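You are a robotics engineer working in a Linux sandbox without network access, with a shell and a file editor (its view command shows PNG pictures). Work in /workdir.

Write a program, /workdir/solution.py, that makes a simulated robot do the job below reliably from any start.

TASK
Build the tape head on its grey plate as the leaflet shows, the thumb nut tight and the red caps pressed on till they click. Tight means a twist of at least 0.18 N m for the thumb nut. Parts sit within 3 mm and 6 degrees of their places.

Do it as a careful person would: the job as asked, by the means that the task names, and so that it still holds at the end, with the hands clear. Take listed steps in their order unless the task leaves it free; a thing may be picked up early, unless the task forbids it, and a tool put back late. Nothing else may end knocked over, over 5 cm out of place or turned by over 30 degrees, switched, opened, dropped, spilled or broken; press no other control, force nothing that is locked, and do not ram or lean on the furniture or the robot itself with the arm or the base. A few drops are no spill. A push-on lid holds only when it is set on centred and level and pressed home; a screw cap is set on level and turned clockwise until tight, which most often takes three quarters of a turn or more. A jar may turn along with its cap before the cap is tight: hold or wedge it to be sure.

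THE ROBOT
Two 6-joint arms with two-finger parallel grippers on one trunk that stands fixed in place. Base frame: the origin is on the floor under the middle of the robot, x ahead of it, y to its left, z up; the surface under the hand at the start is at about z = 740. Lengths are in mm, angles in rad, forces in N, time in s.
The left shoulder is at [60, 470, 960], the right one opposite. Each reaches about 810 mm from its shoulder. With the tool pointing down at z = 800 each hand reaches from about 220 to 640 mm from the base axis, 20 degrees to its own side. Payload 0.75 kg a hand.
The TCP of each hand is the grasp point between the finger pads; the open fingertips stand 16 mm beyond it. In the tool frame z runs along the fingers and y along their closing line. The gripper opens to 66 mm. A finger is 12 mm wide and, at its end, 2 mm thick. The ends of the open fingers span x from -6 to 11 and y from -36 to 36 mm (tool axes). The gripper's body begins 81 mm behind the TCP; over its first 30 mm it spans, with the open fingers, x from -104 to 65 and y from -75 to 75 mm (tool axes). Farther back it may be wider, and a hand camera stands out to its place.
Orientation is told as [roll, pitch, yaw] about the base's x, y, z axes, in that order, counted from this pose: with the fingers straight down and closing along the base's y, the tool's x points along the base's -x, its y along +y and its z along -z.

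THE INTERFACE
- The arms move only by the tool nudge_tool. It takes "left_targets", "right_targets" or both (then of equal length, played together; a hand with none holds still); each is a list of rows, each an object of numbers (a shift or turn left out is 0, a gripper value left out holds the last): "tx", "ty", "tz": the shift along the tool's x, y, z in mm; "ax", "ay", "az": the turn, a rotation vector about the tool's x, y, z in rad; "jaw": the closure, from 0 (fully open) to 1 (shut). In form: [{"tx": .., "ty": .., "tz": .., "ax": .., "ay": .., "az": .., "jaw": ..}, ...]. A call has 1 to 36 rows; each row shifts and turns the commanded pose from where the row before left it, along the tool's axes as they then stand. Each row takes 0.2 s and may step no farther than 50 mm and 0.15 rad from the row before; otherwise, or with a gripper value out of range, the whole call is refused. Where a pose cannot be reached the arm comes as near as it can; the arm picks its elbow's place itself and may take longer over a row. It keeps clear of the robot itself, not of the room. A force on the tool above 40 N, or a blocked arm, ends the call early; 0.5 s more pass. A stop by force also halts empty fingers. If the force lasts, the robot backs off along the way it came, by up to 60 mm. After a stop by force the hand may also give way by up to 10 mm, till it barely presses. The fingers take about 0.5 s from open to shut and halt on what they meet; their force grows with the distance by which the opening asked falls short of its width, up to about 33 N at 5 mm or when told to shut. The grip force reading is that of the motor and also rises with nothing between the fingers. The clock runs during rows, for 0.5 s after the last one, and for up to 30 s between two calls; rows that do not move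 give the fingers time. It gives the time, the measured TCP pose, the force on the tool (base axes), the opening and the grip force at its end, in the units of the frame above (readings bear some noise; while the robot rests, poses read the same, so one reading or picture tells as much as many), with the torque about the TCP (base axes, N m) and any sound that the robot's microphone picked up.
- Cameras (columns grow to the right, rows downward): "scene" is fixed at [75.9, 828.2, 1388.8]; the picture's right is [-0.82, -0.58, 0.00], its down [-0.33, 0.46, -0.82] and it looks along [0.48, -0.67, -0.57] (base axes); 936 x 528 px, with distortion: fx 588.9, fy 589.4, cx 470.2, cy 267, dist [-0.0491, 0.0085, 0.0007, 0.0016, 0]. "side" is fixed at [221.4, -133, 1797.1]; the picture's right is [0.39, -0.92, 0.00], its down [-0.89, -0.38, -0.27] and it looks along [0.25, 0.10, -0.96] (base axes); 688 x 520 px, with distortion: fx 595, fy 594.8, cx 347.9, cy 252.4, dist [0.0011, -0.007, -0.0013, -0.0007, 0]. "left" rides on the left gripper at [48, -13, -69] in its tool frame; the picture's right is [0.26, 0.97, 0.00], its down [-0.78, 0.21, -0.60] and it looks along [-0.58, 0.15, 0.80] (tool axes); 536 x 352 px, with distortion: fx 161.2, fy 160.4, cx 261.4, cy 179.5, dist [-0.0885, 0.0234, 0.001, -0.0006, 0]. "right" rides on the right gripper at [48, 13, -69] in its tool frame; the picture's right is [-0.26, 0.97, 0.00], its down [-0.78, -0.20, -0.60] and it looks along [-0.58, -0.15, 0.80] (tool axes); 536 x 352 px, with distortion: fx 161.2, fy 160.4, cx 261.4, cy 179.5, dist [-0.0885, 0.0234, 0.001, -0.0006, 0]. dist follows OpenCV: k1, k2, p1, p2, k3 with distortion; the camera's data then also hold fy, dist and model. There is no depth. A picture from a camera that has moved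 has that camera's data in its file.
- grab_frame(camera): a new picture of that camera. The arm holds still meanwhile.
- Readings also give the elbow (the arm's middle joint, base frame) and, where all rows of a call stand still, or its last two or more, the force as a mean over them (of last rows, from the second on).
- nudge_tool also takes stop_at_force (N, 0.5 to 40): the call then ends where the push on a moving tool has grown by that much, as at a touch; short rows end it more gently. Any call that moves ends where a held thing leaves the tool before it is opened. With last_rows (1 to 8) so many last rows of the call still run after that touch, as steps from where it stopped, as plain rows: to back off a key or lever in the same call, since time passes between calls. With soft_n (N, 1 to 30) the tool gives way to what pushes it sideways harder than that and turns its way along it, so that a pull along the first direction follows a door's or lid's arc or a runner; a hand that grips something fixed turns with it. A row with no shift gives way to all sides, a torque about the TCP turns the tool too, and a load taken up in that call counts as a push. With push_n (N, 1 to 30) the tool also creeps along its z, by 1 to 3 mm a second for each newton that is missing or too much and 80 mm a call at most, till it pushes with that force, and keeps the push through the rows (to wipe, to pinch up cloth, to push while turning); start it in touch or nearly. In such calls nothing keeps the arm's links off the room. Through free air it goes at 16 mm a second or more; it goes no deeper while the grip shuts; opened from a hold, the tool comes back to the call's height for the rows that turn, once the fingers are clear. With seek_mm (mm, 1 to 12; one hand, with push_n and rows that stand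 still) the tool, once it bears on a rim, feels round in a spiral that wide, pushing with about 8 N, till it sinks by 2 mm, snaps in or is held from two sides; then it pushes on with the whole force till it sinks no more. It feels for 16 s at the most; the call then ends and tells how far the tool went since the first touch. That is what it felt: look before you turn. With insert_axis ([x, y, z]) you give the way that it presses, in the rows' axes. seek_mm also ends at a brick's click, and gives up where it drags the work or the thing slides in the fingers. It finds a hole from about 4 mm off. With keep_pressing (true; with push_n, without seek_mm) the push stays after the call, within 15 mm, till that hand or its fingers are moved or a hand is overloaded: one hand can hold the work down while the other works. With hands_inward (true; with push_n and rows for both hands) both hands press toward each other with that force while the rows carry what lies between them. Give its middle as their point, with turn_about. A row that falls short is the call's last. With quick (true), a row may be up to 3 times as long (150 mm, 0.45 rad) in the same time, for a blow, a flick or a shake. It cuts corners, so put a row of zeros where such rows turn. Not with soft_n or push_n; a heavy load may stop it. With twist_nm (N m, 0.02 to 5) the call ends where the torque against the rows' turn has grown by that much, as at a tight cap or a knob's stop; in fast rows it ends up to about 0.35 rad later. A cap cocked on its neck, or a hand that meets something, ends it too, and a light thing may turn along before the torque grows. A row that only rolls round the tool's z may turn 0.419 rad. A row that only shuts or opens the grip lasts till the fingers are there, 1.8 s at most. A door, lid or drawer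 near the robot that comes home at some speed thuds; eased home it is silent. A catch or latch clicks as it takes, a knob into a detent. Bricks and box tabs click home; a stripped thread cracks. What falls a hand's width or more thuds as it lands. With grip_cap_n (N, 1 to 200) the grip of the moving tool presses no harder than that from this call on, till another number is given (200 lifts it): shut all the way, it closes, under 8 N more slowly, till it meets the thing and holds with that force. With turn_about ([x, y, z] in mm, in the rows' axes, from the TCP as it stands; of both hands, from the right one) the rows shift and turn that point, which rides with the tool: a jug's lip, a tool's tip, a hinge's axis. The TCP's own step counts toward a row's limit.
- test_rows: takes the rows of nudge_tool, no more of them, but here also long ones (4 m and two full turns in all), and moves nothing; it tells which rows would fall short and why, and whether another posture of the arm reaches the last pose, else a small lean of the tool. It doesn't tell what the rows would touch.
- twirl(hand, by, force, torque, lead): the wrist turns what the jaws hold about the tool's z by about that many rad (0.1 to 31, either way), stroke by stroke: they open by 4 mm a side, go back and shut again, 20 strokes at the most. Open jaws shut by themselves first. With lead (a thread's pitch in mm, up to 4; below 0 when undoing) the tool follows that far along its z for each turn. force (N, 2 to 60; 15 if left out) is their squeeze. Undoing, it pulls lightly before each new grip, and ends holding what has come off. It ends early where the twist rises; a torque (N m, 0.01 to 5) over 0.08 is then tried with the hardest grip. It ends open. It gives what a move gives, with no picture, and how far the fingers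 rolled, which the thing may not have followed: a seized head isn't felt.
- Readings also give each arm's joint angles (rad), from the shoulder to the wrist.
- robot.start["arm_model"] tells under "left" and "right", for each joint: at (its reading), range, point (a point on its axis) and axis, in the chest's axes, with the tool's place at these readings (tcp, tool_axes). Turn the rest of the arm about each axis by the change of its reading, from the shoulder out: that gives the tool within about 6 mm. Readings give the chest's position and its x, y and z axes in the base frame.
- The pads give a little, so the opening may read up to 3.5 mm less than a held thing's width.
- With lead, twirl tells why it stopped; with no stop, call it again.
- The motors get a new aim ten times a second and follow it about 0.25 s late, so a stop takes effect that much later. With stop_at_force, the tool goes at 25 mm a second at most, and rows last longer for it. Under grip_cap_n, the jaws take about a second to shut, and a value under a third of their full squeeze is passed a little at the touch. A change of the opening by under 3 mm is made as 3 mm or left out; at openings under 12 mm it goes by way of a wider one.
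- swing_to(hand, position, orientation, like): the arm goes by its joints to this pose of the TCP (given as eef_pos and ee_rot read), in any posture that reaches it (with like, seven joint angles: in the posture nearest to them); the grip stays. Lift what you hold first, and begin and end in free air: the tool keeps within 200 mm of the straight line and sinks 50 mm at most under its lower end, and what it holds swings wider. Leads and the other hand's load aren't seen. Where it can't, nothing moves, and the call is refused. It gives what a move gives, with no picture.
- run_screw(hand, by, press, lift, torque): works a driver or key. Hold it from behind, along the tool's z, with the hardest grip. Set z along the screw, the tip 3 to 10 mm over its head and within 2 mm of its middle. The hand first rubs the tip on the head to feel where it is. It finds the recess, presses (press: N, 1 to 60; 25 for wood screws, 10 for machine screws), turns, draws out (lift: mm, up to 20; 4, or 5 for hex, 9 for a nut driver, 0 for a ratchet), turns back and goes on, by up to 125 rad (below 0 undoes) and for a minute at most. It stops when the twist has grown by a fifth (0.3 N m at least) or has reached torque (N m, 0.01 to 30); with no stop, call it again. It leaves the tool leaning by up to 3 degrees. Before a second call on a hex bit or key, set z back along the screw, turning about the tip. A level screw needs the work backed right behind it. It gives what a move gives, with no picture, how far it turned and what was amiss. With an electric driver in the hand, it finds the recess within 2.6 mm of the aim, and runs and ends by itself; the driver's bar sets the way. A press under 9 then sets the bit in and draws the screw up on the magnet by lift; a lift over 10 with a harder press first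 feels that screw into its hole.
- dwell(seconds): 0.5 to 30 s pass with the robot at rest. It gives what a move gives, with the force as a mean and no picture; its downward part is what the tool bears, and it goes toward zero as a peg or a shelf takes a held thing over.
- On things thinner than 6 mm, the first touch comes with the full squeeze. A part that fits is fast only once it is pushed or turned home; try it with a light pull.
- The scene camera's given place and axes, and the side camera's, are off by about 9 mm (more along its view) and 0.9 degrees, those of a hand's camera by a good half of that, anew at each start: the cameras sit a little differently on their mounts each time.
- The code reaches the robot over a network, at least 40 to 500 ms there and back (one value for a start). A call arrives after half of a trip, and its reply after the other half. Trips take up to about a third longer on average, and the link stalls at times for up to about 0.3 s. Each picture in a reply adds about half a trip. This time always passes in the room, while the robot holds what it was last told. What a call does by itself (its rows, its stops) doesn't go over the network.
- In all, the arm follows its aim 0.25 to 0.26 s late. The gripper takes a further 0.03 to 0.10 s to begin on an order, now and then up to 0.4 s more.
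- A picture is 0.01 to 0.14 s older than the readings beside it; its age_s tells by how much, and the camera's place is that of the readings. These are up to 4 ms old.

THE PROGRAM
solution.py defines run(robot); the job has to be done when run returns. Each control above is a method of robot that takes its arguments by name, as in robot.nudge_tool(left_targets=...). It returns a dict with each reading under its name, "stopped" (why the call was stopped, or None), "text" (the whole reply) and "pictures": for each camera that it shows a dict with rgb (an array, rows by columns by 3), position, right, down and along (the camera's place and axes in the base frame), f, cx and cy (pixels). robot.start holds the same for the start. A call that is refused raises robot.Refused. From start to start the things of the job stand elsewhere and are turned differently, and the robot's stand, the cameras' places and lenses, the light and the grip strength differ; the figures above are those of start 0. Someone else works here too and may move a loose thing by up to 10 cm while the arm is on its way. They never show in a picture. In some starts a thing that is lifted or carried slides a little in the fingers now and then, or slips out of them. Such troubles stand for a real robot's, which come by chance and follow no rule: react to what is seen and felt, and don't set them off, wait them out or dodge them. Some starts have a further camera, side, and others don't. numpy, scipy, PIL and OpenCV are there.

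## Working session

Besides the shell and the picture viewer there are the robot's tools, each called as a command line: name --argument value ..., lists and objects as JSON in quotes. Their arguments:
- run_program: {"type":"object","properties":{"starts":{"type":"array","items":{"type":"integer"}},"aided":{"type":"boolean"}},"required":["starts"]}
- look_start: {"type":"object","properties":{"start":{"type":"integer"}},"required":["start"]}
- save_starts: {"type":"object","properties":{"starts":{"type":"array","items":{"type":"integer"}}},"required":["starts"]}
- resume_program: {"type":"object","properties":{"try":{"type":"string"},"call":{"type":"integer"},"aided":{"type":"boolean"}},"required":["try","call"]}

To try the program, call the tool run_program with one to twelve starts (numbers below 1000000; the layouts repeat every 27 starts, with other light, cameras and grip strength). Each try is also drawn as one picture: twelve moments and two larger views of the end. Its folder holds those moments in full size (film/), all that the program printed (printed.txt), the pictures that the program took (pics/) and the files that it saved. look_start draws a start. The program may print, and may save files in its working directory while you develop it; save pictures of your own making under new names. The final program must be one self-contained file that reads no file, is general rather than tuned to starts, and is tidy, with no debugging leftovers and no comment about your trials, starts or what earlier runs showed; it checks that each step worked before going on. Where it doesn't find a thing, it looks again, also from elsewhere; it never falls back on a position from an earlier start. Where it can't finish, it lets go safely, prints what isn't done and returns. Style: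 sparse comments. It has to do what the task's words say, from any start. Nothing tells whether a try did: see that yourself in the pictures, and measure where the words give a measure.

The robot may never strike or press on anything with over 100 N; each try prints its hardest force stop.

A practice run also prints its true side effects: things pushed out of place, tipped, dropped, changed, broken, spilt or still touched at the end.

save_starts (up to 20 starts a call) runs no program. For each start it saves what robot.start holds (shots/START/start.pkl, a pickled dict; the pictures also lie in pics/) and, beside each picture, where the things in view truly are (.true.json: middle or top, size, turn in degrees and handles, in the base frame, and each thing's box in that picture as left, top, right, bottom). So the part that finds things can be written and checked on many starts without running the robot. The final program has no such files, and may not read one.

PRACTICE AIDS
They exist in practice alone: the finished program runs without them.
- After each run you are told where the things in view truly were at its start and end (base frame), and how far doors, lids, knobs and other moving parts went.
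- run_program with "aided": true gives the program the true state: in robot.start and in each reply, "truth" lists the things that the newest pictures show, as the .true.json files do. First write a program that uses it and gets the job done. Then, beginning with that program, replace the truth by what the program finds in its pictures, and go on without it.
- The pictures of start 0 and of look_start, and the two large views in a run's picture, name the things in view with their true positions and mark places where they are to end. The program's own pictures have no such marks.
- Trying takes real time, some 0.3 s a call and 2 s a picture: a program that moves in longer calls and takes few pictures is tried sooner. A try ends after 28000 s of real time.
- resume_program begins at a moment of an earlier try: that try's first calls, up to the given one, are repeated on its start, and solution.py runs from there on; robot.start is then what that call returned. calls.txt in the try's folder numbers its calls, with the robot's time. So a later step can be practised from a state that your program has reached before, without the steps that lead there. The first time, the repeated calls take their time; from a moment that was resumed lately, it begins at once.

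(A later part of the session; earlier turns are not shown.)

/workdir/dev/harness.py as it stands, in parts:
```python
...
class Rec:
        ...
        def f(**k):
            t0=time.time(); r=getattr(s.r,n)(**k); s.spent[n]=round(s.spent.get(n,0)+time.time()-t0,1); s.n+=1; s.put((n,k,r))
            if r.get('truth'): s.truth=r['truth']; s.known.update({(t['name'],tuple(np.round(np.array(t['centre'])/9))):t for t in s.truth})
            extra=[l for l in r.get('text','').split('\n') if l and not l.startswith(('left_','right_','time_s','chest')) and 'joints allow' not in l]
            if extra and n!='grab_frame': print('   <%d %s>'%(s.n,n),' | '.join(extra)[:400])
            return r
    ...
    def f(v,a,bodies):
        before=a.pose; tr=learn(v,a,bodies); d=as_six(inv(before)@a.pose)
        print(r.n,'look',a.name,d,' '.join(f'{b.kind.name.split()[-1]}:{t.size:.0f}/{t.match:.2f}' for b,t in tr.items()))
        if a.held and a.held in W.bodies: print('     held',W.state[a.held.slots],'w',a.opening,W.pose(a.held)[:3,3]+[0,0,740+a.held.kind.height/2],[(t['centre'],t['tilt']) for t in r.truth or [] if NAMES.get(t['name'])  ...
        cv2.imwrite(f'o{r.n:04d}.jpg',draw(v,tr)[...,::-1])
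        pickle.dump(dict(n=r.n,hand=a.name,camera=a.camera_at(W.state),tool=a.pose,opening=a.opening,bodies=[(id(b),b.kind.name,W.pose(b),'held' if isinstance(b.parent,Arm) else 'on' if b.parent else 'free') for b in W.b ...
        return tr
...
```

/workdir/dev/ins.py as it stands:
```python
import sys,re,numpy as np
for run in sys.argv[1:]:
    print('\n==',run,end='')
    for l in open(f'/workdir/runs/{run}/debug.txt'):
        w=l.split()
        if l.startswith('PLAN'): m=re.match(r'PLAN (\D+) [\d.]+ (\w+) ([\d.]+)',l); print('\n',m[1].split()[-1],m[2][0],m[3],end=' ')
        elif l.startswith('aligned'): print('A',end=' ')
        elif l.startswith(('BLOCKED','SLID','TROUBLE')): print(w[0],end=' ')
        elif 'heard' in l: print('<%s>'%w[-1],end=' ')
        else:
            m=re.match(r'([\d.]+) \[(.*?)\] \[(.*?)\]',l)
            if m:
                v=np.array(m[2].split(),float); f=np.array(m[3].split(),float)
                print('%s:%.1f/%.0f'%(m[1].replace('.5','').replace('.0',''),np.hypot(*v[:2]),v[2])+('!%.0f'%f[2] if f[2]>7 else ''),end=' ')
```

run_program --starts '[0,29,38,28,30,31,60,61,64,67,73,78]' --aided true

```text
start 0: the program ran to its end; ended at 397 s after 260 calls; force stops 0; side effects: none; picture: runs/017_start0/film.png
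truly, at the start (base frame, mm): brake ring middle [561.0, 268.0, 745.0], turned -90.0 degrees; reel hub middle [437.0, 324.0, 757.0], turned -109.0 degrees; amber tape roll middle [586.0, 497.0, 755.0], turned -124.0 degrees; clamp disc middle [684.0, -219.0, 748.0], turned 98.0 degrees; spacer sleeve middle [601.0, -336.0, 746.0], turned -180.0 degrees; guide roller middle [571.0, -93.0, 759.0], turned 84.0 degrees; pinch roller middle [531.0, -148.0, 759.0], turned 178.0 degrees; guide roller middle [485.0, -94.0, 759.0], turned -107.0 degrees; felt wiper middle [476.0, -191.0, 763.0], turned -97.0 degrees; thumb nut middle [476.0, -243.0, 748.0], turned -36.0 degrees; retaining cap middle [402.0, 121.0, 747.0], turned -125.0 degrees; retaining cap middle [416.0, -49.0, 747.0], turned -33.0 degrees; retaining cap middle [655.0, -301.0, 747.0], turned -97.0 degrees; red plug middle [319.0, -434.0, 746.0], turned -90.0 degrees; red lead middle [433.0, -450.0, 743.0]; red plug middle [319.0, -466.0, 746.0], turned -90.0 degrees
truly, at the end (base frame, mm): brake ring middle [535.0, 138.0, 759.0], turned -104.0 degrees; reel hub middle [535.0, 138.0, 781.0], turned -157.0 degrees; amber tape roll middle [535.0, 137.0, 783.0], turned -160.0 degrees; clamp disc middle [535.0, 138.0, 806.0], turned 88.0 degrees; spacer sleeve middle [535.0, 138.0, 820.0], turned -129.0 degrees; guide roller middle [571.0, -93.0, 759.0], turned 84.0 degrees; pinch roller middle [531.0, -148.0, 759.0], turned 178.0 degrees; guide roller middle [485.0, -94.0, 759.0], turned -107.0 degrees; felt wiper middle [476.0, -191.0, 763.0], turned -97.0 degrees; thumb nut middle [476.0, -243.0, 748.0], turned -36.0 degrees; retaining cap middle [402.0, 121.0, 747.0], turned -125.0 degrees; retaining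 cap middle [416.0, -49.0, 747.0], turned -33.0 degrees; retaining cap middle [655.0, -301.0, 747.0], turned -97.0 degrees; red plug middle [319.0, -434.0, 746.0], turned -90.0 degrees; red plug middle [319.0, -466.0, 746.0], turned -90.0 degrees; purple plug middle [319.0, -499.0, 746.0], turned -90.0 degrees
Stopped thumb nut: there is none within reach
['thumb nut', 'pinch roller', 'guide roller', 'guide roller', 'red cap', 'red cap', 'red cap', 'felt wiper']

start 29: the program ran to its end; ended at 620 s after 343 calls; force stops 0; side effects: none; picture: runs/017_start29/film.png
truly, at the start (base frame, mm): brake ring middle [488.0, 466.0, 745.0], turned 30.0 degrees; reel hub middle [447.0, 334.0, 757.0], turned -170.0 degrees; amber tape roll middle [623.0, 412.0, 755.0], turned -120.0 degrees; clamp disc middle [714.0, -210.0, 748.0], turned -153.0 degrees; spacer sleeve middle [528.0, -325.0, 746.0], turned 75.0 degrees; guide roller middle [358.0, -209.0, 759.0], turned -100.0 degrees; pinch roller middle [390.0, -36.0, 759.0], turned 83.0 degrees; guide roller middle [637.0, -325.0, 759.0], turned 93.0 degrees; felt wiper middle [470.0, -153.0, 763.0], turned -113.0 degrees; thumb nut middle [598.0, -236.0, 748.0], turned -30.0 degrees; retaining cap middle [586.0, -119.0, 747.0], turned 169.0 degrees; retaining cap middle [405.0, -164.0, 747.0], turned 99.0 degrees; retaining cap middle [539.0, -165.0, 747.0], turned 80.0 degrees; tape head plate middle [535.0, 78.0, 789.0], turned -90.0 degrees; red plug middle [319.0, -434.0, 746.0], turned -90.0 degrees; red plug middle [319.0, -466.0, 746.0], turned -90.0 degrees
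truly, at the end (base frame, mm): brake ring middle [535.0, 138.0, 759.0], turned -50.0 degrees; reel hub middle [535.0, 138.0, 781.0], turned 174.0 degrees; amber tape roll middle [534.0, 139.0, 783.0], turned -160.0 degrees; clamp disc middle [535.0, 138.0, 806.0], turned -129.0 degrees; spacer sleeve middle [535.0, 138.0, 820.0], turned 156.0 degrees; guide roller middle [358.0, -209.0, 759.0], turned -100.0 degrees; pinch roller middle [392.0, -89.0, 759.0], turned 85.0 degrees; guide roller middle [637.0, -325.0, 759.0], turned 93.0 degrees; felt wiper middle [470.0, -153.0, 763.0], turned -113.0 degrees; thumb nut middle [535.0, 138.0, 841.0], turned -90.0 degrees; retaining cap middle [586.0, -119.0, 747.0], turned 169.0 degrees; retaining cap middle [405.0, -164.0, 747.0], turned 99.0 degrees; retaining cap middle [539.0, -165.0, 747.0], turned 80.0 degrees; red plug middle [319.0, -434.0, 746.0], turned -90.0 degrees; red plug middle [319.0, -466.0, 746.0], turned -90.0 degrees; purple plug middle [319.0, -499.0, 746.0], turned -90.0 degrees
Stopped thumb nut: it is out of reach
['thumb nut', 'pinch roller', 'guide roller', 'guide roller', 'red cap', 'red cap', 'red cap', 'felt wiper']

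start 38: the program ran to its end; ended at 637 s after 404 calls; force stops 1, the hardest at 40 N; side effects: none; picture: runs/017_start38/film.png
truly, at the start (base frame, mm): brake ring middle [411.0, 214.0, 745.0], turned -165.0 degrees; reel hub middle [492.0, 365.0, 757.0], turned -74.0 degrees; amber tape roll middle [666.0, 417.0, 755.0], turned 32.0 degrees; clamp disc middle [633.0, -227.0, 748.0], turned -91.0 degrees; spacer sleeve middle [557.0, -103.0, 746.0], turned -75.0 degrees; guide roller middle [512.0, -257.0, 759.0], turned 144.0 degrees; pinch roller middle [397.0, 11.0, 759.0], turned 103.0 degrees; guide roller middle [416.0, -294.0, 759.0], turned 18.0 degrees; felt wiper middle [494.0, -320.0, 763.0], turned 11.0 degrees; thumb nut middle [460.0, -176.0, 748.0], turned -48.0 degrees; retaining cap middle [516.0, -89.0, 747.0], turned 6.0 degrees; retaining cap middle [710.0, -167.0, 747.0], turned -119.0 degrees; retaining cap middle [636.0, -339.0, 747.0], turned -15.0 degrees; red plug middle [319.0, -434.0, 746.0], turned -90.0 degrees; red lead middle [433.0, -450.0, 743.0]; red plug middle [319.0, -466.0, 746.0], turned -90.0 degrees
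truly, at the end (base frame, mm): brake ring middle [532.0, 139.0, 759.0], turned 161.0 degrees; reel hub middle [532.0, 139.0, 781.0], turned -115.0 degrees; amber tape roll middle [531.0, 139.0, 783.0], turned 0.0 degrees; clamp disc middle [532.0, 139.0, 806.0], turned -45.0 degrees; spacer sleeve middle [532.0, 139.0, 820.0], turned -9.0 degrees; guide roller middle [512.0, -257.0, 759.0], turned 144.0 degrees; pinch roller middle [397.0, 11.0, 759.0], turned 103.0 degrees; guide roller middle [416.0, -294.0, 759.0], turned 18.0 degrees; felt wiper middle [494.0, -320.0, 763.0], turned 11.0 degrees; thumb nut middle [460.0, -176.0, 748.0], turned -48.0 degrees; retaining cap middle [516.0, -89.0, 747.0], turned 6.0 degrees; retaining cap middle [710.0, -167.0, 747.0], turned -119.0 degrees; retaining cap middle [636.0, -339.0, 747.0], turned -15.0 degrees; red plug middle [319.0, -434.0, 746.0], turned -90.0 degrees; red plug middle [319.0, -466.0, 746.0], turned -90.0 degrees; purple plug middle [319.0, -499.0, 746.0], turned -90.0 degrees
Stopped thumb nut: there is none within reach
['thumb nut', 'pinch roller', 'guide roller', 'guide roller', 'red cap', 'red cap', 'red cap', 'felt wiper']

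start 28: the program ran to its end; ended at 1143 s after 652 calls; force stops 0; side effects: none; picture: runs/017_start28/film.png
truly, at the start (base frame, mm): brake ring middle [421.0, 449.0, 745.0], turned -81.0 degrees; reel hub middle [337.0, 329.0, 757.0], turned 18.0 degrees; amber tape roll middle [585.0, 400.0, 755.0], turned 135.0 degrees; clamp disc middle [545.0, -284.0, 748.0], turned -162.0 degrees; spacer sleeve middle [414.0, -250.0, 746.0], turned -86.0 degrees; guide roller middle [300.0, -172.0, 759.0], turned 141.0 degrees; pinch roller middle [641.0, -206.0, 759.0], turned -102.0 degrees; guide roller middle [381.0, -296.0, 759.0], turned 91.0 degrees; felt wiper middle [405.0, -134.0, 763.0], turned 61.0 degrees; thumb nut middle [634.0, -291.0, 748.0], turned 90.0 degrees; retaining cap middle [398.0, -197.0, 747.0], turned -82.0 degrees; retaining cap middle [496.0, -116.0, 747.0], turned -145.0 degrees; retaining cap middle [554.0, -161.0, 747.0], turned -21.0 degrees; tape head plate middle [435.0, 78.0, 789.0], turned -90.0 degrees; leaflet middle [611.0, 78.0, 883.0], turned -90.0 degrees; red lead middle [333.0, -450.0, 743.0]
truly, at the end (base frame, mm): brake ring middle [435.0, 138.0, 759.0], turned -117.0 degrees; reel hub middle [435.0, 138.0, 781.0], turned 4.0 degrees; amber tape roll middle [436.0, 139.0, 783.0], turned 82.0 degrees; clamp disc middle [435.0, 138.0, 806.0], turned -78.0 degrees; spacer sleeve middle [435.0, 138.0, 820.0], turned -37.0 degrees; guide roller middle [477.0, 50.0, 783.0], turned 104.0 degrees; pinch roller middle [399.0, 26.0, 783.0], turned -120.0 degrees; guide roller middle [471.0, -20.0, 783.0], turned 65.0 degrees; felt wiper middle [395.0, -25.0, 777.0], turned 90.0 degrees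; thumb nut middle [435.0, 138.0, 834.0], turned 119.0 degrees; retaining cap middle [477.0, 50.0, 810.0], turned -115.0 degrees; retaining cap middle [399.0, 26.0, 810.0], turned -144.0 degrees; retaining cap middle [471.0, -20.0, 810.0], turned -5.0 degrees; red plug middle [219.0, -434.0, 746.0], turned -90.0 degrees; red plug middle [219.0, -466.0, 746.0], turned -90.0 degrees; red lead middle [333.0, -450.0, 743.0]
[]

start 30: the program ran to its end; ended at 1194 s after 808 calls; force stops 0; side effects: none; picture: runs/017_start30/film.png
truly, at the start (base frame, mm): brake ring middle [358.0, 492.0, 745.0], turned 70.0 degrees; reel hub middle [488.0, 448.0, 757.0], turned -59.0 degrees; amber tape roll middle [675.0, 391.0, 755.0], turned -151.0 degrees; clamp disc middle [632.0, -240.0, 748.0], turned 58.0 degrees; spacer sleeve middle [460.0, -66.0, 746.0], turned -7.0 degrees; guide roller middle [345.0, -176.0, 759.0], turned 130.0 degrees; pinch roller middle [408.0, -60.0, 759.0], turned 3.0 degrees; guide roller middle [358.0, -246.0, 759.0], turned 169.0 degrees; felt wiper middle [530.0, -98.0, 763.0], turned -126.0 degrees; thumb nut middle [429.0, -122.0, 748.0], turned 75.0 degrees; retaining cap middle [376.0, 181.0, 747.0], turned -151.0 degrees; retaining cap middle [498.0, -268.0, 747.0], turned 78.0 degrees; retaining cap middle [342.0, 34.0, 747.0], turned 169.0 degrees; tape head plate middle [485.0, 128.0, 789.0], turned -90.0 degrees; leaflet middle [647.0, 79.0, 883.0], turned -89.0 degrees; red plug middle [269.0, -384.0, 746.0], turned -90.0 degrees
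truly, at the end (base frame, mm): brake ring middle [483.0, 189.0, 759.0], turned 33.0 degrees; reel hub middle [483.0, 189.0, 781.0], turned -87.0 degrees; amber tape roll middle [483.0, 189.0, 783.0], turned 122.0 degrees; clamp disc middle [483.0, 188.0, 806.0], turned 111.0 degrees; spacer sleeve middle [483.0, 189.0, 820.0], turned 34.0 degrees; guide roller middle [526.0, 101.0, 783.0], turned 177.0 degrees; pinch roller middle [448.0, 76.0, 783.0], turned 38.0 degrees; guide roller middle [521.0, 31.0, 783.0], turned -126.0 degrees; felt wiper middle [445.0, 25.0, 777.0], turned -89.0 degrees; thumb nut middle [483.0, 189.0, 834.0], turned 51.0 degrees; retaining cap middle [521.0, 31.0, 810.0], turned 171.0 degrees; retaining cap middle [526.0, 101.0, 810.0], turned 139.0 degrees; retaining cap middle [448.0, 76.0, 810.0], turned 172.0 degrees; red plug middle [269.0, -384.0, 746.0], turned -90.0 degrees; red plug middle [269.0, -416.0, 746.0], turned -90.0 degrees; purple plug middle [269.0, -449.0, 746.0], turned -90.0 degrees
[]

start 31: the program ran to its end; ended at 950 s after 644 calls; force stops 0; side effects: none; picture: runs/017_start31/film.png
truly, at the start (base frame, mm): brake ring middle [393.0, 456.0, 745.0], turned 158.0 degrees; reel hub middle [369.0, 308.0, 757.0], turned -87.0 degrees; amber tape roll middle [537.0, 390.0, 755.0], turned -60.0 degrees; clamp disc middle [522.0, -266.0, 748.0], turned -44.0 degrees; spacer sleeve middle [389.0, -188.0, 746.0], turned -135.0 degrees; guide roller middle [323.0, -146.0, 759.0], turned 95.0 degrees; pinch roller middle [389.0, -100.0, 759.0], turned 64.0 degrees; guide roller middle [325.0, -256.0, 759.0], turned -167.0 degrees; felt wiper middle [314.0, 116.0, 763.0], turned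 -14.0 degrees; thumb nut middle [466.0, -97.0, 748.0], turned -83.0 degrees; retaining cap middle [287.0, 198.0, 747.0], turned 97.0 degrees; retaining cap middle [398.0, -247.0, 747.0], turned 110.0 degrees; retaining cap middle [509.0, -172.0, 747.0], turned -134.0 degrees; tape head plate middle [435.0, 78.0, 789.0], turned -90.0 degrees; leaflet middle [611.0, 78.0, 883.0], turned -90.0 degrees
truly, at the end (base frame, mm): brake ring middle [435.0, 138.0, 759.0], turned 120.0 degrees; reel hub middle [435.0, 138.0, 781.0], turned -101.0 degrees; amber tape roll middle [435.0, 139.0, 783.0], turned -93.0 degrees; clamp disc middle [435.0, 138.0, 806.0], turned 36.0 degrees; spacer sleeve middle [434.0, 138.0, 820.0], turned -77.0 degrees; guide roller middle [477.0, 50.0, 783.0], turned 150.0 degrees; pinch roller middle [399.0, 26.0, 783.0], turned 98.0 degrees; guide roller middle [471.0, -20.0, 783.0], turned -101.0 degrees; felt wiper middle [395.0, -25.0, 777.0], turned -90.0 degrees; thumb nut middle [435.0, 138.0, 834.0], turned -72.0 degrees; retaining cap middle [477.0, 50.0, 810.0], turned 66.0 degrees; retaining cap middle [471.0, -20.0, 810.0], turned 171.0 degrees; retaining cap middle [399.0, 26.0, 810.0], turned -104.0 degrees; red plug middle [219.0, -434.0, 746.0], turned -90.0 degrees; red plug middle [219.0, -466.0, 746.0], turned -90.0 degrees; red lead middle [333.0, -450.0, 743.0]
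[]

start 60: the program ran to its end; ended at 898 s after 561 calls; force stops 10, the hardest at 61 N; side effects: none; picture: runs/017_start60/film.png
truly, at the start (base frame, mm): brake ring middle [312.0, 493.0, 745.0], turned -168.0 degrees; reel hub middle [366.0, 359.0, 757.0], turned -80.0 degrees; amber tape roll middle [533.0, 391.0, 755.0], turned 81.0 degrees; clamp disc middle [595.0, -225.0, 748.0], turned -175.0 degrees; spacer sleeve middle [326.0, -262.0, 746.0], turned 158.0 degrees; guide roller middle [313.0, 181.0, 759.0], turned 135.0 degrees; pinch roller middle [394.0, -283.0, 759.0], turned -81.0 degrees; guide roller middle [490.0, -235.0, 759.0], turned 119.0 degrees; felt wiper middle [283.0, -14.0, 763.0], turned -179.0 degrees; thumb nut middle [409.0, -123.0, 748.0], turned 106.0 degrees; retaining cap middle [392.0, -231.0, 747.0], turned 12.0 degrees; retaining cap middle [338.0, -62.0, 747.0], turned -121.0 degrees; retaining cap middle [268.0, -235.0, 747.0], turned -45.0 degrees; tape head plate middle [435.0, 78.0, 789.0], turned -90.0 degrees; leaflet middle [594.0, 80.0, 883.0], turned -90.0 degrees
truly, at the end (base frame, mm): brake ring middle [435.0, 138.0, 759.0], turned 151.0 degrees; reel hub middle [435.0, 138.0, 781.0], turned -102.0 degrees; amber tape roll middle [435.0, 138.0, 783.0], turned 47.0 degrees; clamp disc middle [435.0, 138.0, 806.0], turned 173.0 degrees; spacer sleeve middle [435.0, 138.0, 820.0], turned 144.0 degrees; guide roller middle [477.0, 50.0, 783.0], turned -160.0 degrees; pinch roller middle [399.0, 26.0, 783.0], turned -100.0 degrees; guide roller middle [471.0, -20.0, 783.0], turned 128.0 degrees; felt wiper middle [283.0, -14.0, 763.0], turned -179.0 degrees; thumb nut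 middle [435.0, 138.0, 834.0], turned 119.0 degrees; retaining cap middle [392.0, -231.0, 747.0], turned 12.0 degrees; retaining cap middle [399.0, 26.0, 810.0], turned -138.0 degrees; retaining cap middle [268.0, -235.0, 747.0], turned -45.0 degrees; red plug middle [219.0, -434.0, 746.0], turned -90.0 degrees; red lead middle [333.0, -450.0, 743.0]; red plug middle [219.0, -466.0, 746.0], turned -90.0 degrees
Stopped red cap: stopped in row 2 (right hand): the force on the tool passed its limit at 47 N (the readings are from after the stop); the commanded pose is now the measured one
['red cap', 'red cap', 'felt wiper']

start 61: the program ran to its end; ended at 906 s after 588 calls; force stops 0; side effects: none; picture: runs/017_start61/film.png
truly, at the start (base frame, mm): brake ring middle [347.0, 444.0, 745.0], turned 39.0 degrees; reel hub middle [395.0, 330.0, 757.0], turned -86.0 degrees; amber tape roll middle [556.0, 409.0, 755.0], turned 54.0 degrees; clamp disc middle [500.0, -222.0, 748.0], turned -172.0 degrees; spacer sleeve middle [341.0, -79.0, 746.0], turned -112.0 degrees; guide roller middle [348.0, -137.0, 759.0], turned -120.0 degrees; pinch roller middle [315.0, -254.0, 759.0], turned 78.0 degrees; guide roller middle [374.0, -221.0, 759.0], turned 56.0 degrees; felt wiper middle [393.0, -88.0, 763.0], turned 36.0 degrees; thumb nut middle [605.0, -309.0, 748.0], turned -116.0 degrees; retaining cap middle [305.0, -25.0, 747.0], turned 85.0 degrees; retaining cap middle [401.0, -161.0, 747.0], turned 95.0 degrees; retaining cap middle [444.0, -136.0, 747.0], turned -38.0 degrees; tape head plate middle [435.0, 78.0, 789.0], turned -90.0 degrees; leaflet middle [603.0, 70.0, 883.0], turned -88.0 degrees; red lead middle [333.0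, -450.0, 743.0]
truly, at the end (base frame, mm): brake ring middle [435.0, 138.0, 759.0], turned 2.0 degrees; reel hub middle [435.0, 138.0, 781.0], turned -106.0 degrees; amber tape roll middle [434.0, 139.0, 783.0], turned 19.0 degrees; clamp disc middle [435.0, 138.0, 806.0], turned 170.0 degrees; spacer sleeve middle [435.0, 138.0, 820.0], turned -108.0 degrees; guide roller middle [477.0, 50.0, 783.0], turned -64.0 degrees; pinch roller middle [399.0, 26.0, 783.0], turned 150.0 degrees; guide roller middle [471.0, -20.0, 783.0], turned 111.0 degrees; felt wiper middle [395.0, -25.0, 777.0], turned 90.0 degrees; thumb nut middle [435.0, 138.0, 834.0], turned -65.0 degrees; retaining cap middle [399.0, 26.0, 810.0], turned 86.0 degrees; retaining cap middle [477.0, 50.0, 810.0], turned 43.0 degrees; retaining cap middle [471.0, -20.0, 810.0], turned -47.0 degrees; red plug middle [219.0, -434.0, 746.0], turned -90.0 degrees; red lead middle [333.0, -450.0, 743.0]; red plug middle [219.0, -466.0, 746.0], turned -90.0 degrees
[]

start 64: the program ran to its end; ended at 920 s after 592 calls; force stops 0; side effects: none; picture: runs/017_start64/film.png
truly, at the start (base frame, mm): brake ring middle [580.0, 355.0, 745.0], turned -121.0 degrees; reel hub middle [364.0, 326.0, 757.0], turned 2.0 degrees; amber tape roll middle [566.0, 478.0, 755.0], turned 53.0 degrees; clamp disc middle [423.0, -222.0, 748.0], turned 174.0 degrees; spacer sleeve middle [521.0, -255.0, 746.0], turned 166.0 degrees; guide roller middle [351.0, -325.0, 759.0], turned -158.0 degrees; pinch roller middle [305.0, 55.0, 759.0], turned 28.0 degrees; guide roller middle [324.0, -242.0, 759.0], turned -179.0 degrees; felt wiper middle [409.0, -125.0, 763.0], turned -37.0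 degrees; thumb nut middle [422.0, -359.0, 748.0], turned 148.0 degrees; retaining cap middle [343.0, -115.0, 747.0], turned -61.0 degrees; retaining cap middle [455.0, -86.0, 747.0], turned -152.0 degrees; retaining cap middle [613.0, -315.0, 747.0], turned 8.0 degrees; tape head plate middle [435.0, 78.0, 789.0], turned -90.0 degrees; leaflet middle [592.0, 86.0, 883.0], turned -90.0 degrees; red lead middle [333.0, -450.0, 743.0]
truly, at the end (base frame, mm): brake ring middle [435.0, 138.0, 759.0], turned -149.0 degrees; reel hub middle [435.0, 138.0, 781.0], turned -14.0 degrees; amber tape roll middle [436.0, 139.0, 783.0], turned 18.0 degrees; clamp disc middle [435.0, 138.0, 806.0], turned 141.0 degrees; spacer sleeve middle [435.0, 138.0, 820.0], turned -113.0 degrees; guide roller middle [477.0, 50.0, 783.0], turned -160.0 degrees; pinch roller middle [399.0, 26.0, 783.0], turned 34.0 degrees; guide roller middle [471.0, -20.0, 783.0], turned 143.0 degrees; felt wiper middle [395.0, -25.0, 777.0], turned -90.0 degrees; thumb nut middle [435.0, 138.0, 834.0], turned -176.0 degrees; retaining cap middle [399.0, 26.0, 810.0], turned -22.0 degrees; retaining cap middle [471.0, -20.0, 810.0], turned -157.0 degrees; retaining cap middle [477.0, 50.0, 810.0], turned 79.0 degrees; red plug middle [219.0, -434.0, 746.0], turned -90.0 degrees; red plug middle [219.0, -466.0, 746.0], turned -90.0 degrees; red lead middle [333.0, -450.0, 743.0]
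[]

start 67: the program ran to its end; ended at 2549 s after 1328 calls; force stops 0; side effects: none; picture: runs/017_start67/film.png
truly, at the start (base frame, mm): brake ring middle [370.0, 441.0, 745.0], turned 161.0 degrees; reel hub middle [416.0, 294.0, 757.0], turned 20.0 degrees; amber tape roll middle [622.0, 466.0, 755.0], turned -67.0 degrees; clamp disc middle [667.0, -263.0, 748.0], turned -12.0 degrees; spacer sleeve middle [507.0, -230.0, 746.0], turned 6.0 degrees; guide roller middle [552.0, -213.0, 759.0], turned -25.0 degrees; pinch roller middle [365.0, 26.0, 759.0], turned 118.0 degrees; guide roller middle [383.0, -249.0, 759.0], turned -127.0 degrees; felt wiper middle [688.0, -169.0, 763.0], turned 130.0 degrees; thumb nut middle [366.0, -186.0, 748.0], turned -61.0 degrees; retaining cap middle [367.0, 83.0, 747.0], turned -126.0 degrees; retaining cap middle [475.0, -284.0, 747.0], turned -104.0 degrees; retaining cap middle [403.0, -102.0, 747.0], turned -100.0 degrees; tape head plate middle [485.0, 78.0, 789.0], turned -90.0 degrees; leaflet middle [654.0, 86.0, 883.0], turned -89.0 degrees; red plug middle [269.0, -434.0, 746.0], turned -90.0 degrees
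truly, at the end (base frame, mm): brake ring middle [485.0, 138.0, 759.0], turned 128.0 degrees; reel hub middle [485.0, 138.0, 781.0], turned 8.0 degrees; amber tape roll middle [485.0, 139.0, 783.0], turned -106.0 degrees; clamp disc middle [485.0, 138.0, 806.0], turned 65.0 degrees; spacer sleeve middle [485.0, 138.0, 820.0], turned 56.0 degrees; guide roller middle [527.0, 50.0, 783.0], turned -25.0 degrees; pinch roller middle [449.0, 26.0, 783.0], turned 132.0 degrees; guide roller middle [521.0, -20.0, 783.0], turned -162.0 degrees; felt wiper middle [688.0, -169.0, 763.0], turned 130.0 degrees; thumb nut middle [485.0, 138.0, 834.0], turned -25.0 degrees; retaining cap middle [449.0, 26.0, 810.0], turned -134.0 degrees; retaining cap middle [527.0, 50.0, 810.0], turned 60.0 degrees; retaining cap middle [438.0, 52.0, 763.0], turned 48.0 degrees; red plug middle [269.0, -434.0, 746.0], turned -90.0 degrees; red plug middle [269.0, -466.0, 746.0], turned -90.0 degrees; purple plug middle [269.0, -499.0, 746.0], turned -90.0 degrees
Stopped red cap: there is none within reach
['red cap', 'felt wiper']

start 73: the program ran to its end; ended at 1078 s after 612 calls; force stops 0; side effects: none; picture: runs/017_start73/film.png
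truly, at the start (base frame, mm): brake ring middle [341.0, 447.0, 745.0], turned -86.0 degrees; reel hub middle [383.0, 318.0, 757.0], turned 144.0 degrees; amber tape roll middle [582.0, 446.0, 755.0], turned 178.0 degrees; clamp disc middle [547.0, -268.0, 748.0], turned 87.0 degrees; spacer sleeve middle [397.0, -273.0, 746.0], turned 54.0 degrees; guide roller middle [327.0, -118.0, 759.0], turned 49.0 degrees; pinch roller middle [302.0, 149.0, 759.0], turned -163.0 degrees; guide roller middle [312.0, 70.0, 759.0], turned 29.0 degrees; felt wiper middle [340.0, -255.0, 763.0], turned -137.0 degrees; thumb nut middle [642.0, -330.0, 748.0], turned 109.0 degrees; retaining cap middle [376.0, -183.0, 747.0], turned 140.0 degrees; retaining cap middle [287.0, 21.0, 747.0], turned -88.0 degrees; retaining cap middle [329.0, -319.0, 747.0], turned -9.0 degrees; tape head plate middle [435.0, 78.0, 789.0], turned -90.0 degrees; leaflet middle [602.0, 86.0, 883.0], turned -90.0 degrees; red lead middle [333.0, -450.0, 743.0]
truly, at the end (base frame, mm): brake ring middle [434.0, 138.0, 759.0], turned -122.0 degrees; reel hub middle [435.0, 138.0, 781.0], turned 128.0 degrees; amber tape roll middle [434.0, 137.0, 783.0], turned 150.0 degrees; clamp disc middle [435.0, 138.0, 806.0], turned 77.0 degrees; spacer sleeve middle [435.0, 138.0, 820.0], turned 24.0 degrees; guide roller middle [471.0, -20.0, 783.0], turned 47.0 degrees; pinch roller middle [399.0, 26.0, 783.0], turned -162.0 degrees; guide roller middle [477.0, 50.0, 783.0], turned 59.0 degrees; felt wiper middle [395.0, -25.0, 777.0], turned -90.0 degrees; thumb nut middle [435.0, 138.0, 834.0], turned 133.0 degrees; retaining cap middle [477.0, 50.0, 810.0], turned -141.0 degrees; retaining cap middle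 [399.0, 26.0, 810.0], turned -68.0 degrees; retaining cap middle [471.0, -20.0, 810.0], turned -23.0 degrees; red plug middle [219.0, -434.0, 746.0], turned -90.0 degrees; red plug middle [219.0, -466.0, 746.0], turned -90.0 degrees; red lead middle [333.0, -450.0, 743.0]
[]

start 78: the program ran to its end; ended at 1053 s after 662 calls; force stops 0; side effects: none; picture: runs/017_start78/film.png
truly, at the start (base frame, mm): brake ring middle [515.0, 412.0, 745.0], turned 32.0 degrees; reel hub middle [398.0, 429.0, 757.0], turned -177.0 degrees; amber tape roll middle [628.0, 538.0, 755.0], turned -111.0 degrees; clamp disc middle [604.0, -186.0, 748.0], turned -67.0 degrees; spacer sleeve middle [432.0, 9.0, 746.0], turned 22.0 degrees; guide roller middle [332.0, -89.0, 759.0], turned 66.0 degrees; pinch roller middle [416.0, -83.0, 759.0], turned 27.0 degrees; guide roller middle [436.0, -187.0, 759.0], turned -169.0 degrees; felt wiper middle [363.0, 316.0, 763.0], turned -63.0 degrees; thumb nut middle [504.0, -175.0, 748.0], turned -93.0 degrees; retaining cap middle [389.0, -190.0, 747.0], turned -156.0 degrees; retaining cap middle [365.0, -2.0, 747.0], turned -160.0 degrees; retaining cap middle [375.0, 189.0, 747.0], turned -178.0 degrees; tape head plate middle [485.0, 178.0, 789.0], turned -90.0 degrees; red plug middle [269.0, -334.0, 746.0], turned -90.0 degrees; red lead middle [383.0, -350.0, 743.0]
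truly, at the end (base frame, mm): brake ring middle [484.0, 239.0, 759.0], turned 13.0 degrees; reel hub middle [484.0, 239.0, 781.0], turned 161.0 degrees; amber tape roll middle [484.0, 240.0, 783.0], turned -165.0 degrees; clamp disc middle [484.0, 239.0, 806.0], turned -11.0 degrees; spacer sleeve middle [484.0, 239.0, 820.0], turned 60.0 degrees; guide roller middle [526.0, 150.0, 783.0], turned 105.0 degrees; pinch roller middle [447.0, 127.0, 783.0], turned 68.0 degrees; guide roller middle [518.0, 81.0, 783.0], turned -106.0 degrees; felt wiper middle [443.0, 76.0, 777.0], turned -91.0 degrees; thumb nut middle [484.0, 239.0, 834.0], turned -71.0 degrees; retaining cap middle [519.0, 80.0, 810.0], turned -126.0 degrees; retaining cap middle [447.0, 127.0, 810.0], turned -154.0 degrees; retaining cap middle [525.0, 150.0, 810.0], turned 172.0 degrees; purple plug middle [269.0, -399.0, 746.0], turned -90.0 degrees; purple plug middle [269.0, -431.0, 746.0], turned -90.0 degrees; red plug middle [269.0, -366.0, 746.0], turned -90.0 degrees
[]
```

```bash
cd /workdir
for s in 0 29 38 28 30 31 60 61 64 67 73 78; do echo "== $s: SLID $(grep -c SLID runs/017_start$s/debug.txt) BLOCKED $(grep -c BLOCKED runs/017_start$s/debug.txt) WIGGLE $(grep -c WIGGLE runs/017_start$s/debug.txt) snaps $(grep -c 'heard: snap' runs/017_start$s/debug.txt)"; grep 'TROUBLE\|FORGET\|heard' runs/017_start$s/debug.txt | grep -v 'heard: snap' | cut -c1-110 | uniq -c | head -14; done
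```

```text
== 0: SLID 0 BLOCKED 0 WIGGLE 4 snaps 0
      1 FORGET reel hub [594.89 506.33]
     12 TROUBLE Retry('there is none within reach')
== 29: SLID 1 BLOCKED 1 WIGGLE 2 snaps 0
      1 FORGET pinch roller [389.38 -38.3 ]
     10 TROUBLE Retry('it is out of reach')
== 38: SLID 3 BLOCKED 8 WIGGLE 18 snaps 0
      1 TROUBLE Stopped('stopped in row 14 (left hand): the force on the tool passed its limit at 40 N (the readings a
     12 TROUBLE Retry('there is none within reach')
== 28: SLID 2 BLOCKED 2 WIGGLE 8 snaps 3
      1 FORGET felt wiper [ 634.68 -205.21]
      1 FORGET felt wiper [ 635.5  -203.38]
      1 FORGET thumb nut [304.91  79.5 ]
      1 TROUBLE Retry('it is not where it was')
== 30: SLID 2 BLOCKED 6 WIGGLE 15 snaps 3
      1 TROUBLE Stopped('stopped in row 1 (left hand): the held thing left the tool; the commanded pose is now the mea
      1 FORGET red cap [374.74 180.47]
== 31: SLID 0 BLOCKED 2 WIGGLE 9 snaps 3
      1 FORGET red cap [ 508.33 -172.37]
      1 FORGET thumb nut [465.31 -98.02]
      1 TROUBLE Retry('it is not where it was')
== 60: SLID 1 BLOCKED 3 WIGGLE 8 snaps 1
      1 FORGET red cap [ 270.07 -234.99]
      1 TROUBLE Retry('the fingers did not close on it')
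      1 FORGET red cap [ 394.22 -231.6 ]
      1 TROUBLE Retry('the fingers did not close on it')
      1 FORGET red cap [ 269.73 -235.22]
      1 TROUBLE Retry('the fingers did not close on it')
      1 TROUBLE Stopped('stopped in row 15 (right hand): the force on the tool passed its limit at 46 N (the readings 
      1 TROUBLE Stopped('stopped in row 2 (right hand): the force on the tool passed its limit at 51 N (the readings a
      1 TROUBLE Stopped('stopped in row 2 (right hand): the force on the tool passed its limit at 53 N (the readings a
      1 TROUBLE Stopped('stopped in row 2 (right hand): the force on the tool passed its limit at 46 N (the readings a
      1 TROUBLE Stopped('stopped in row 3 (right hand): the force on the tool passed its limit at 51 N (the readings a
      1 TROUBLE Stopped('stopped in row 2 (right hand): the force on the tool passed its limit at 46 N (the readings a
      1 TROUBLE Stopped('stopped in row 3 (right hand): the force on the tool passed its limit at 48 N (the readings a
      1 TROUBLE Stopped('stopped in row 2 (right hand): the force on the tool passed its limit at 54 N (the readings a
== 61: SLID 1 BLOCKED 0 WIGGLE 9 snaps 3
== 64: SLID 0 BLOCKED 0 WIGGLE 13 snaps 3
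      1 FORGET reel hub [368.31 326.68]
      1 TROUBLE Retry('it is not where it was')
== 67: SLID 1 BLOCKED 12 WIGGLE 18 snaps 2
      1 FORGET red cap [523.69  49.79]
      1 TROUBLE Retry('it is not seen in its place')
      2 TROUBLE Retry('it does not go on')
     12 TROUBLE Retry('there is none within reach')
== 73: SLID 2 BLOCKED 3 WIGGLE 14 snaps 3
== 78: SLID 4 BLOCKED 2 WIGGLE 9 snaps 3
```

```bash
cd /workdir; awk '/<.*heard: snap/{f=1} f' runs/017_start60/debug.txt | grep -v 'try \|score\|ONPIN' | cut -c1-230 | sed -n '6,48p'
```

```text
CHECKPOINT 502 red cap t 700.0 786.1
PLAN red cap 1.9 right 0.6 False 0.24148244013729292 None 0.891986290841222
   <503 nudge_tool> right hand out of reach, approached as far as the arm can: row 25 (row 25: the arm would meet the robot's body; short by 6.0 mm and 0.017 rad)
505 look right [ 0.15 -0.08  0.16 -0.29 -0.05 -0.09] plate:14/0.82 leaflet:45/0.90 wall:0/0.00 wiper:78/0.82 cap:47/0.98 cap:22/0.98
   <506 nudge_tool> right hand out of reach, approached as far as the arm can: row 1 (row 1: the arm would meet the robot's body; short by 3.0 mm and 0.0 rad)
   <507 nudge_tool> right hand out of reach, approached as far as the arm can: row 8 (row 8: the arm would meet the robot's body; short by 4.0 mm and 0.0 rad)
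508 look right [-0.09  0.    0.02 -0.07  0.02 -0.  ] plate:16/0.84 leaflet:45/0.89 wall:0/0.00 wiper:82/0.89 cap:46/1.00 cap:22/1.00
   <509 nudge_tool> right hand out of reach, approached as far as the arm can: row 12 (row 12: the arm would meet the robot's body; short by 4.0 mm and 0.0 rad)
   <510 nudge_tool> right hand out of reach, approached as far as the arm can: row 12 (row 12: the arm would meet the robot's body; short by 4.0 mm and 0.0 rad)
   <513 nudge_tool> right hand out of reach, approached as far as the arm can: row 12 (row 12: the arm would meet the robot's body; short by 3.0 mm and 0.0 rad)
FORGET red cap [ 270.07 -234.99]
TROUBLE Retry('the fingers did not close on it')
517 look right [ 0.06  0.07 -0.3  -0.08 -0.1   1.48] plate:97/0.76 leaflet:28/0.69 wall:12/0.84 roller:26/0.91 roller:25/0.97 hub:30/0.33 nut:16/0.86 roll:30/0.80 roller:41/0.80 cap:24/0.94 cap:23/1.00 disc:55/0.82
PLAN red cap 1.9 right 0.6 False 1.4202926089479972 None 0.8919697490688923
520 look right [ 0.12  0.11 -0.07 -0.78 -0.02 -0.38] plate:48/0.72 leaflet:20/1.00 wall:5/0.95 roller:24/0.89 roller:15/0.95 hub:7/0.39 nut:8/0.60 roll:10/0.82 roller:26/0.88 cap:14/0.70 cap:37/1.00 disc:17/0.54
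523 look right [ 0.23  0.03  0.04  0.41 -0.87 -0.85] plate:57/0.86 leaflet:17/1.00 roller:27/0.73 roller:16/0.68 hub:7/0.78 nut:5/0.99 roll:14/0.84 roller:29/0.84 cap:18/0.76 cap:33/0.95 disc:19/0.25 cap:50/0.68
FORGET red cap [ 394.22 -231.6 ]
TROUBLE Retry('the fingers did not close on it')
532 look right [ 0.37 -0.01  0.04 -0.84  0.44 -0.35] plate:56/0.84 leaflet:21/1.00 wall:5/0.95 roller:25/0.96 roller:16/0.94 hub:7/0.33 nut:6/0.84 roll:12/0.72 roller:27/0.92 cap:14/0.68 disc:19/0.50 cap:42/0.94
PLAN red cap 1.9 right 0.6 False 1.4409306804268371 None 0.8919968443022223
535 look right [ 0.09  0.08 -0.18  0.44 -0.37 -0.95] plate:23/0.83 leaflet:16/1.00 wall:3/0.90 roller:8/0.65 hub:8/0.68 nut:12/0.75 roll:13/0.82 wiper:36/0.88 roller:26/0.85 cap:14/0.45 disc:16/0.46 cap:40/0.88 cap:32/0.92
538 look right [ 0.13 -0.3   0.1   0.46  0.08  0.03] plate:31/0.92 leaflet:16/1.00 roller:16/0.53 hub:8/0.75 nut:5/0.99 roll:14/0.84 wiper:33/0.92 roller:30/0.84 cap:17/0.79 disc:16/0.38 cap:31/0.78
   <539 nudge_tool> right hand out of reach, approached as far as the arm can: row 7 (row 7: the arm would meet the robot's body; short by 4.0 mm and 0.017 rad)
   <540 nudge_tool> right hand out of reach, approached as far as the arm can: row 11 (row 11: the arm would meet the robot's body; short by 3.0 mm and 0.017 rad)
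   <541 nudge_tool> right hand out of reach, approached as far as the arm can: row 2 (row 2: the arm would meet the robot's body; short by 7.0 mm and 0.035 rad)
   <542 nudge_tool> right hand out of reach, approached as far as the arm can: row 1 (row 1: the arm would meet the robot's body; short by 22.0 mm and 0.14 rad)
   <543 nudge_tool> right hand out of reach, approached as far as the arm can: row 1 (row 1: the arm would meet the robot's body; short by 25.0 mm and 0.14 rad)
FORGET red cap [ 269.73 -235.22]
TROUBLE Retry('the fingers did not close on it')
   <546 nudge_tool> right hand out of reach, approached as far as the arm can: row 1 (row 1: the arm would meet the robot's body; short by 22.0 mm and 0.105 rad)
547 look right [ 0.16 -0.   -0.01  0.33 -0.01 -0.25] plate:38/0.93 leaflet:9/0.96 roller:6/0.61 roller:26/0.59 hub:8/0.51 nut:6/1.00 roll:15/0.77 wiper:38/0.91 roller:29/0.81 cap:18/0.73 disc:17/0.23
PLAN red cap 1.9 right 0.6 False 1.4199517286896497 None 0.8920116361511895
   <548 nudge_tool> right hand out of reach, approached as far as the arm can: row 1 (row 1: the arm would meet the robot's body; short by 44.0 mm and 0.017 rad)
550 look right [ 0.13  0.03 -0.04  0.27 -0.12  0.08] plate:37/0.88 leaflet:9/0.96 roller:6/0.58 roller:26/0.62 hub:8/0.71 nut:6/0.72 roll:15/0.80 wiper:38/0.88 roller:29/0.79 cap:18/0.83 disc:17/0.29
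   <551 nudge_tool> right hand out of reach, approached as far as the arm can: row 1 (row 1: the arm would meet the robot's body; short by 45.0 mm and 0.105 rad)
   <552 nudge_tool> stops so far: 1, the hardest at 46 N | stopped in row 15 (right hand): the force on the tool passed its limit at 46 N (the readings are from after the stop); the commanded pose is now the measured one
TROUBLE Stopped('stopped in row 15 (right hand): the force on the tool passed its limit at 46 N (the readings are from after the stop); the commanded pose is now the measured one')
   <553 nudge_tool> stops so far: 2, the hardest at 51 N | stopped in row 2 (right hand): the force on the tool passed its limit at 51 N (the readings are from after the stop); the commanded pose is now the measured one
TROUBLE Stopped('stopped in row 2 (right hand): the force on the tool passed its limit at 51 N (the readings are from after the stop); the commanded pose is now the measured one')
   <554 nudge_tool> stops so far: 3, the hardest at 53 N | stopped in row 2 (right hand): the force on the tool passed its limit at 53 N (the readings are from after the stop); the commanded pose is now the measured one
TROUBLE Stopped('stopped in row 2 (right hand): the force on the tool passed its limit at 53 N (the readings are from after the stop); the commanded pose is now the measured one')
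   <555 nudge_tool> stops so far: 4, the hardest at 53 N | stopped in row 2 (right hand): the force on the tool passed its limit at 46 N (the readings are from after the stop); the commanded pose is now the measured one
TROUBLE Stopped('stopped in row 2 (right hand): the force on the tool passed its limit at 46 N (the readings are from after the stop); the commanded pose is now the measured one')
```

```bash
cd /workdir/dev; cat > ins.py <<'E'
import sys,re,numpy as np
for run in sys.argv[1:]:
    print('\n==',run,end='')
    for l in open(f'/workdir/runs/{run}/debug.txt'):
        w=l.split()
        if l.startswith('PLAN'): m=re.match(r'PLAN (\D+) [\d.]+ (\w+) ([\d.]+)',l); print('\n',m[1].split()[-1],m[2][0],m[3],end=' ')
        elif l.startswith('aligned'): print('A',end=' ')
        elif l.startswith(('BLOCKED','SLID','TROUBLE','WIGGLE')): print(w[0][:4],end=' ')
        elif 'heard' in l: print('<%s>'%w[-1],end=' ')
        elif l.startswith('seated'): print('=',l.split(']')[1].strip(),end=' ')
        else:
            m=re.match(r'([\d.]+) \[(.*?)\] \[(.*?)\]',l)
            if m:
                v=np.array(m[2].split(),float); f=np.array(m[3].split(),float)
                if abs(v[2])>2.5 or f[2]>9 or np.hypot(*v[:2])>2.5: print('%s:%.1f/%.0f'%(m[1].replace('.5','').replace('.0',''),np.hypot(*v[:2]),v[2])+('!%.0f'%f[2] if f[2]>7 else ''),end=' ')
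E
python3 ins.py 017_start38 017_start67 017_start30
```

```text
== 017_start38
 ring l 0.3 A 94:1.0/3 WIGG 72:1.3/3 WIGG 64:1.3/3 55:1.2/3 WIGG 45:1.9/4 WIGG 35:2.1/4 WIGG 35:1.5/3 BLOC TROU 
 ring l 0.3 A 85:1.1/3 79:1.5/3 WIGG 72:1.5/8!13 WIGG 72:1.3/7!10 BLOC SLID A 85:1.7/-3 45:0.3/2!11 = 44 0.73 
 hub l 0.3 A 94:1.4/4!8 WIGG 79:0.5/3!7 64:0.6/6!12 WIGG 64:0.7/6!14 BLOC SLID A 94:2.9/4 WIGG 94:2.4/4 BLOC A 94:1.6/3 WIGG 94:1.7/3 BLOC A 97:2.4/3 WIGG 79:0.8/3 64:0.7/8!15 WIGG 64:0.9/8 BLOC = 57 0.53 
 roll l 0.45 A 49:1.7/4 WIGG = 105 0.32 
 disc r 0.3 
 disc l 0.3 A 79:0.7/3!14 WIGG 64:0.7/7!16 WIGG 64:0.4/6!12 BLOC SLID A 94:0.9/4 WIGG 94:1.5/4!7 BLOC A 97:2.8/-0 72:2.9/-1 = 135 0.72 
 sleeve r 0.3 
 sleeve l 0.3 A 74:2.0/6!10 WIGG 74:1.3/5!10 = 26 1.00 TROU TROU TROU TROU TROU TROU TROU TROU TROU TROU TROU TROU 
== 017_start67
 ring l 0.0 A 79:2.1/3 55:1.3/4 WIGG 14:1.3/3 = 50 0.98 
 hub l 0.0 A = 81 0.97 
 roll l 0.3 A = 105 0.87 
 disc r 0.6 
 disc l 0.3 A 97:2.2/-4 58:0.5/0!9 = 103 0.99 
 sleeve r 0.15 
 sleeve l 0.15 A = 30 1.00 
 nut r 0.0 
 nut l 0.0 A 91:0.1/3 = 40 1.00 
 roller l 0.3 A 22:0.4/2!11 = 87 0.97 
 roller r 0.6 A 66:1.2/3 51:0.5/3 WIGG 44:0.3/3 WIGG 36:0.7/3 27:1.1/3 WIGG 27:1.1/4 BLOC A 57:0.5/4 WIGG 57:0.7/3 BLOC A 66:1.6/5 WIGG 27:0.7/4 WIGG 24:0.8/3 WIGG = 67 0.65 
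 roller r 0.45 A = 63 0.79 
 cap l 0.15 A <snap> = 47 0.95 
 cap l 0.45 A 69:7.2/-5!8 64:7.6/0 62:8.4/1!8 = 51 0.00 TROU 
 cap r 0.7 A 64:2.0/5 WIGG 64:2.6/4 BLOC A 64:2.5/5 WIGG 64:2.3/5 BLOC A 64:2.0/5 WIGG 64:2.0/5 BLOC A 64:1.7/5 WIGG 64:2.1/5 BLOC TROU 
 cap r 0.7 A 64:1.5/5 WIGG 64:1.6/5 BLOC A 64:1.1/5 WIGG 64:1.9/5 BLOC A 64:1.3/6 WIGG 64:2.2/5 BLOC A 64:1.5/5 WIGG 64:1.4/6 BLOC TROU 
 cap r 0.7 SLID A 64:1.4/5 WIGG 64:0.2/7 BLOC A 64:1.1/5 WIGG 64:1.2/4 BLOC A 64:1.1/3 <snap> = 49 0.98 TROU TROU TROU TROU TROU TROU TROU TROU TROU TROU TROU TROU 
== 017_start30
 ring l 0.0 A 72:0.7/3 WIGG = 36 0.98 
 hub l 0.15 A = 102 0.98 
 roll l 0.45 A = 124 0.95 
 disc r 0.3 
 disc l 0.15 A 64:0.6/4!8 WIGG 64:0.5/3 BLOC SLID A 97:0.9/-3 85:1.7/-3 = 95 1.00 
 sleeve r 0.15 
 sleeve l 0.3 A 85:2.1/3 WIGG 74:2.7/6!11 WIGG 74:2.7/6 = 23 0.85 
 nut r 0.3 
 nut l 0.0 A = 38 0.81 TROU 
 roller l 0.45 A 51:1.3/3 WIGG 44:1.9/4 WIGG 44:1.8/3 BLOC SLID A 51:2.1/3 44:2.8/2 36:2.8/6!9 WIGG 36:3.1/4 BLOC A 66:2.9/2 57:2.5/4!7 WIGG 57:1.6/4 BLOC A 57:2.0/3 WIGG 44:2.7/4 WIGG 44:2.6/2 36:3.0/5 WIGG 36:2.9/5 BLOC = 81 0.82 
 roller r 0.0 
 roller l 0.3 A 51:1.0/3 = 54 0.64 
 roller r 0.6 A 62:1.4/4 WIGG 62:0.6/3 BLOC A 27:1.1/4 WIGG 27:0.9/3 24:1.0/5 WIGG 22:1.3/3 = 68 0.60 
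 cap l 0.15 A <snap> = 45 0.95 
 cap r 0.15 
 cap l 0.3 A <snap> = 47 0.85 
 cap l 0.45 A 64:1.9/5 WIGG <snap> = 49 0.91 
 wiper r 0.45 A = 72 0.96 
```

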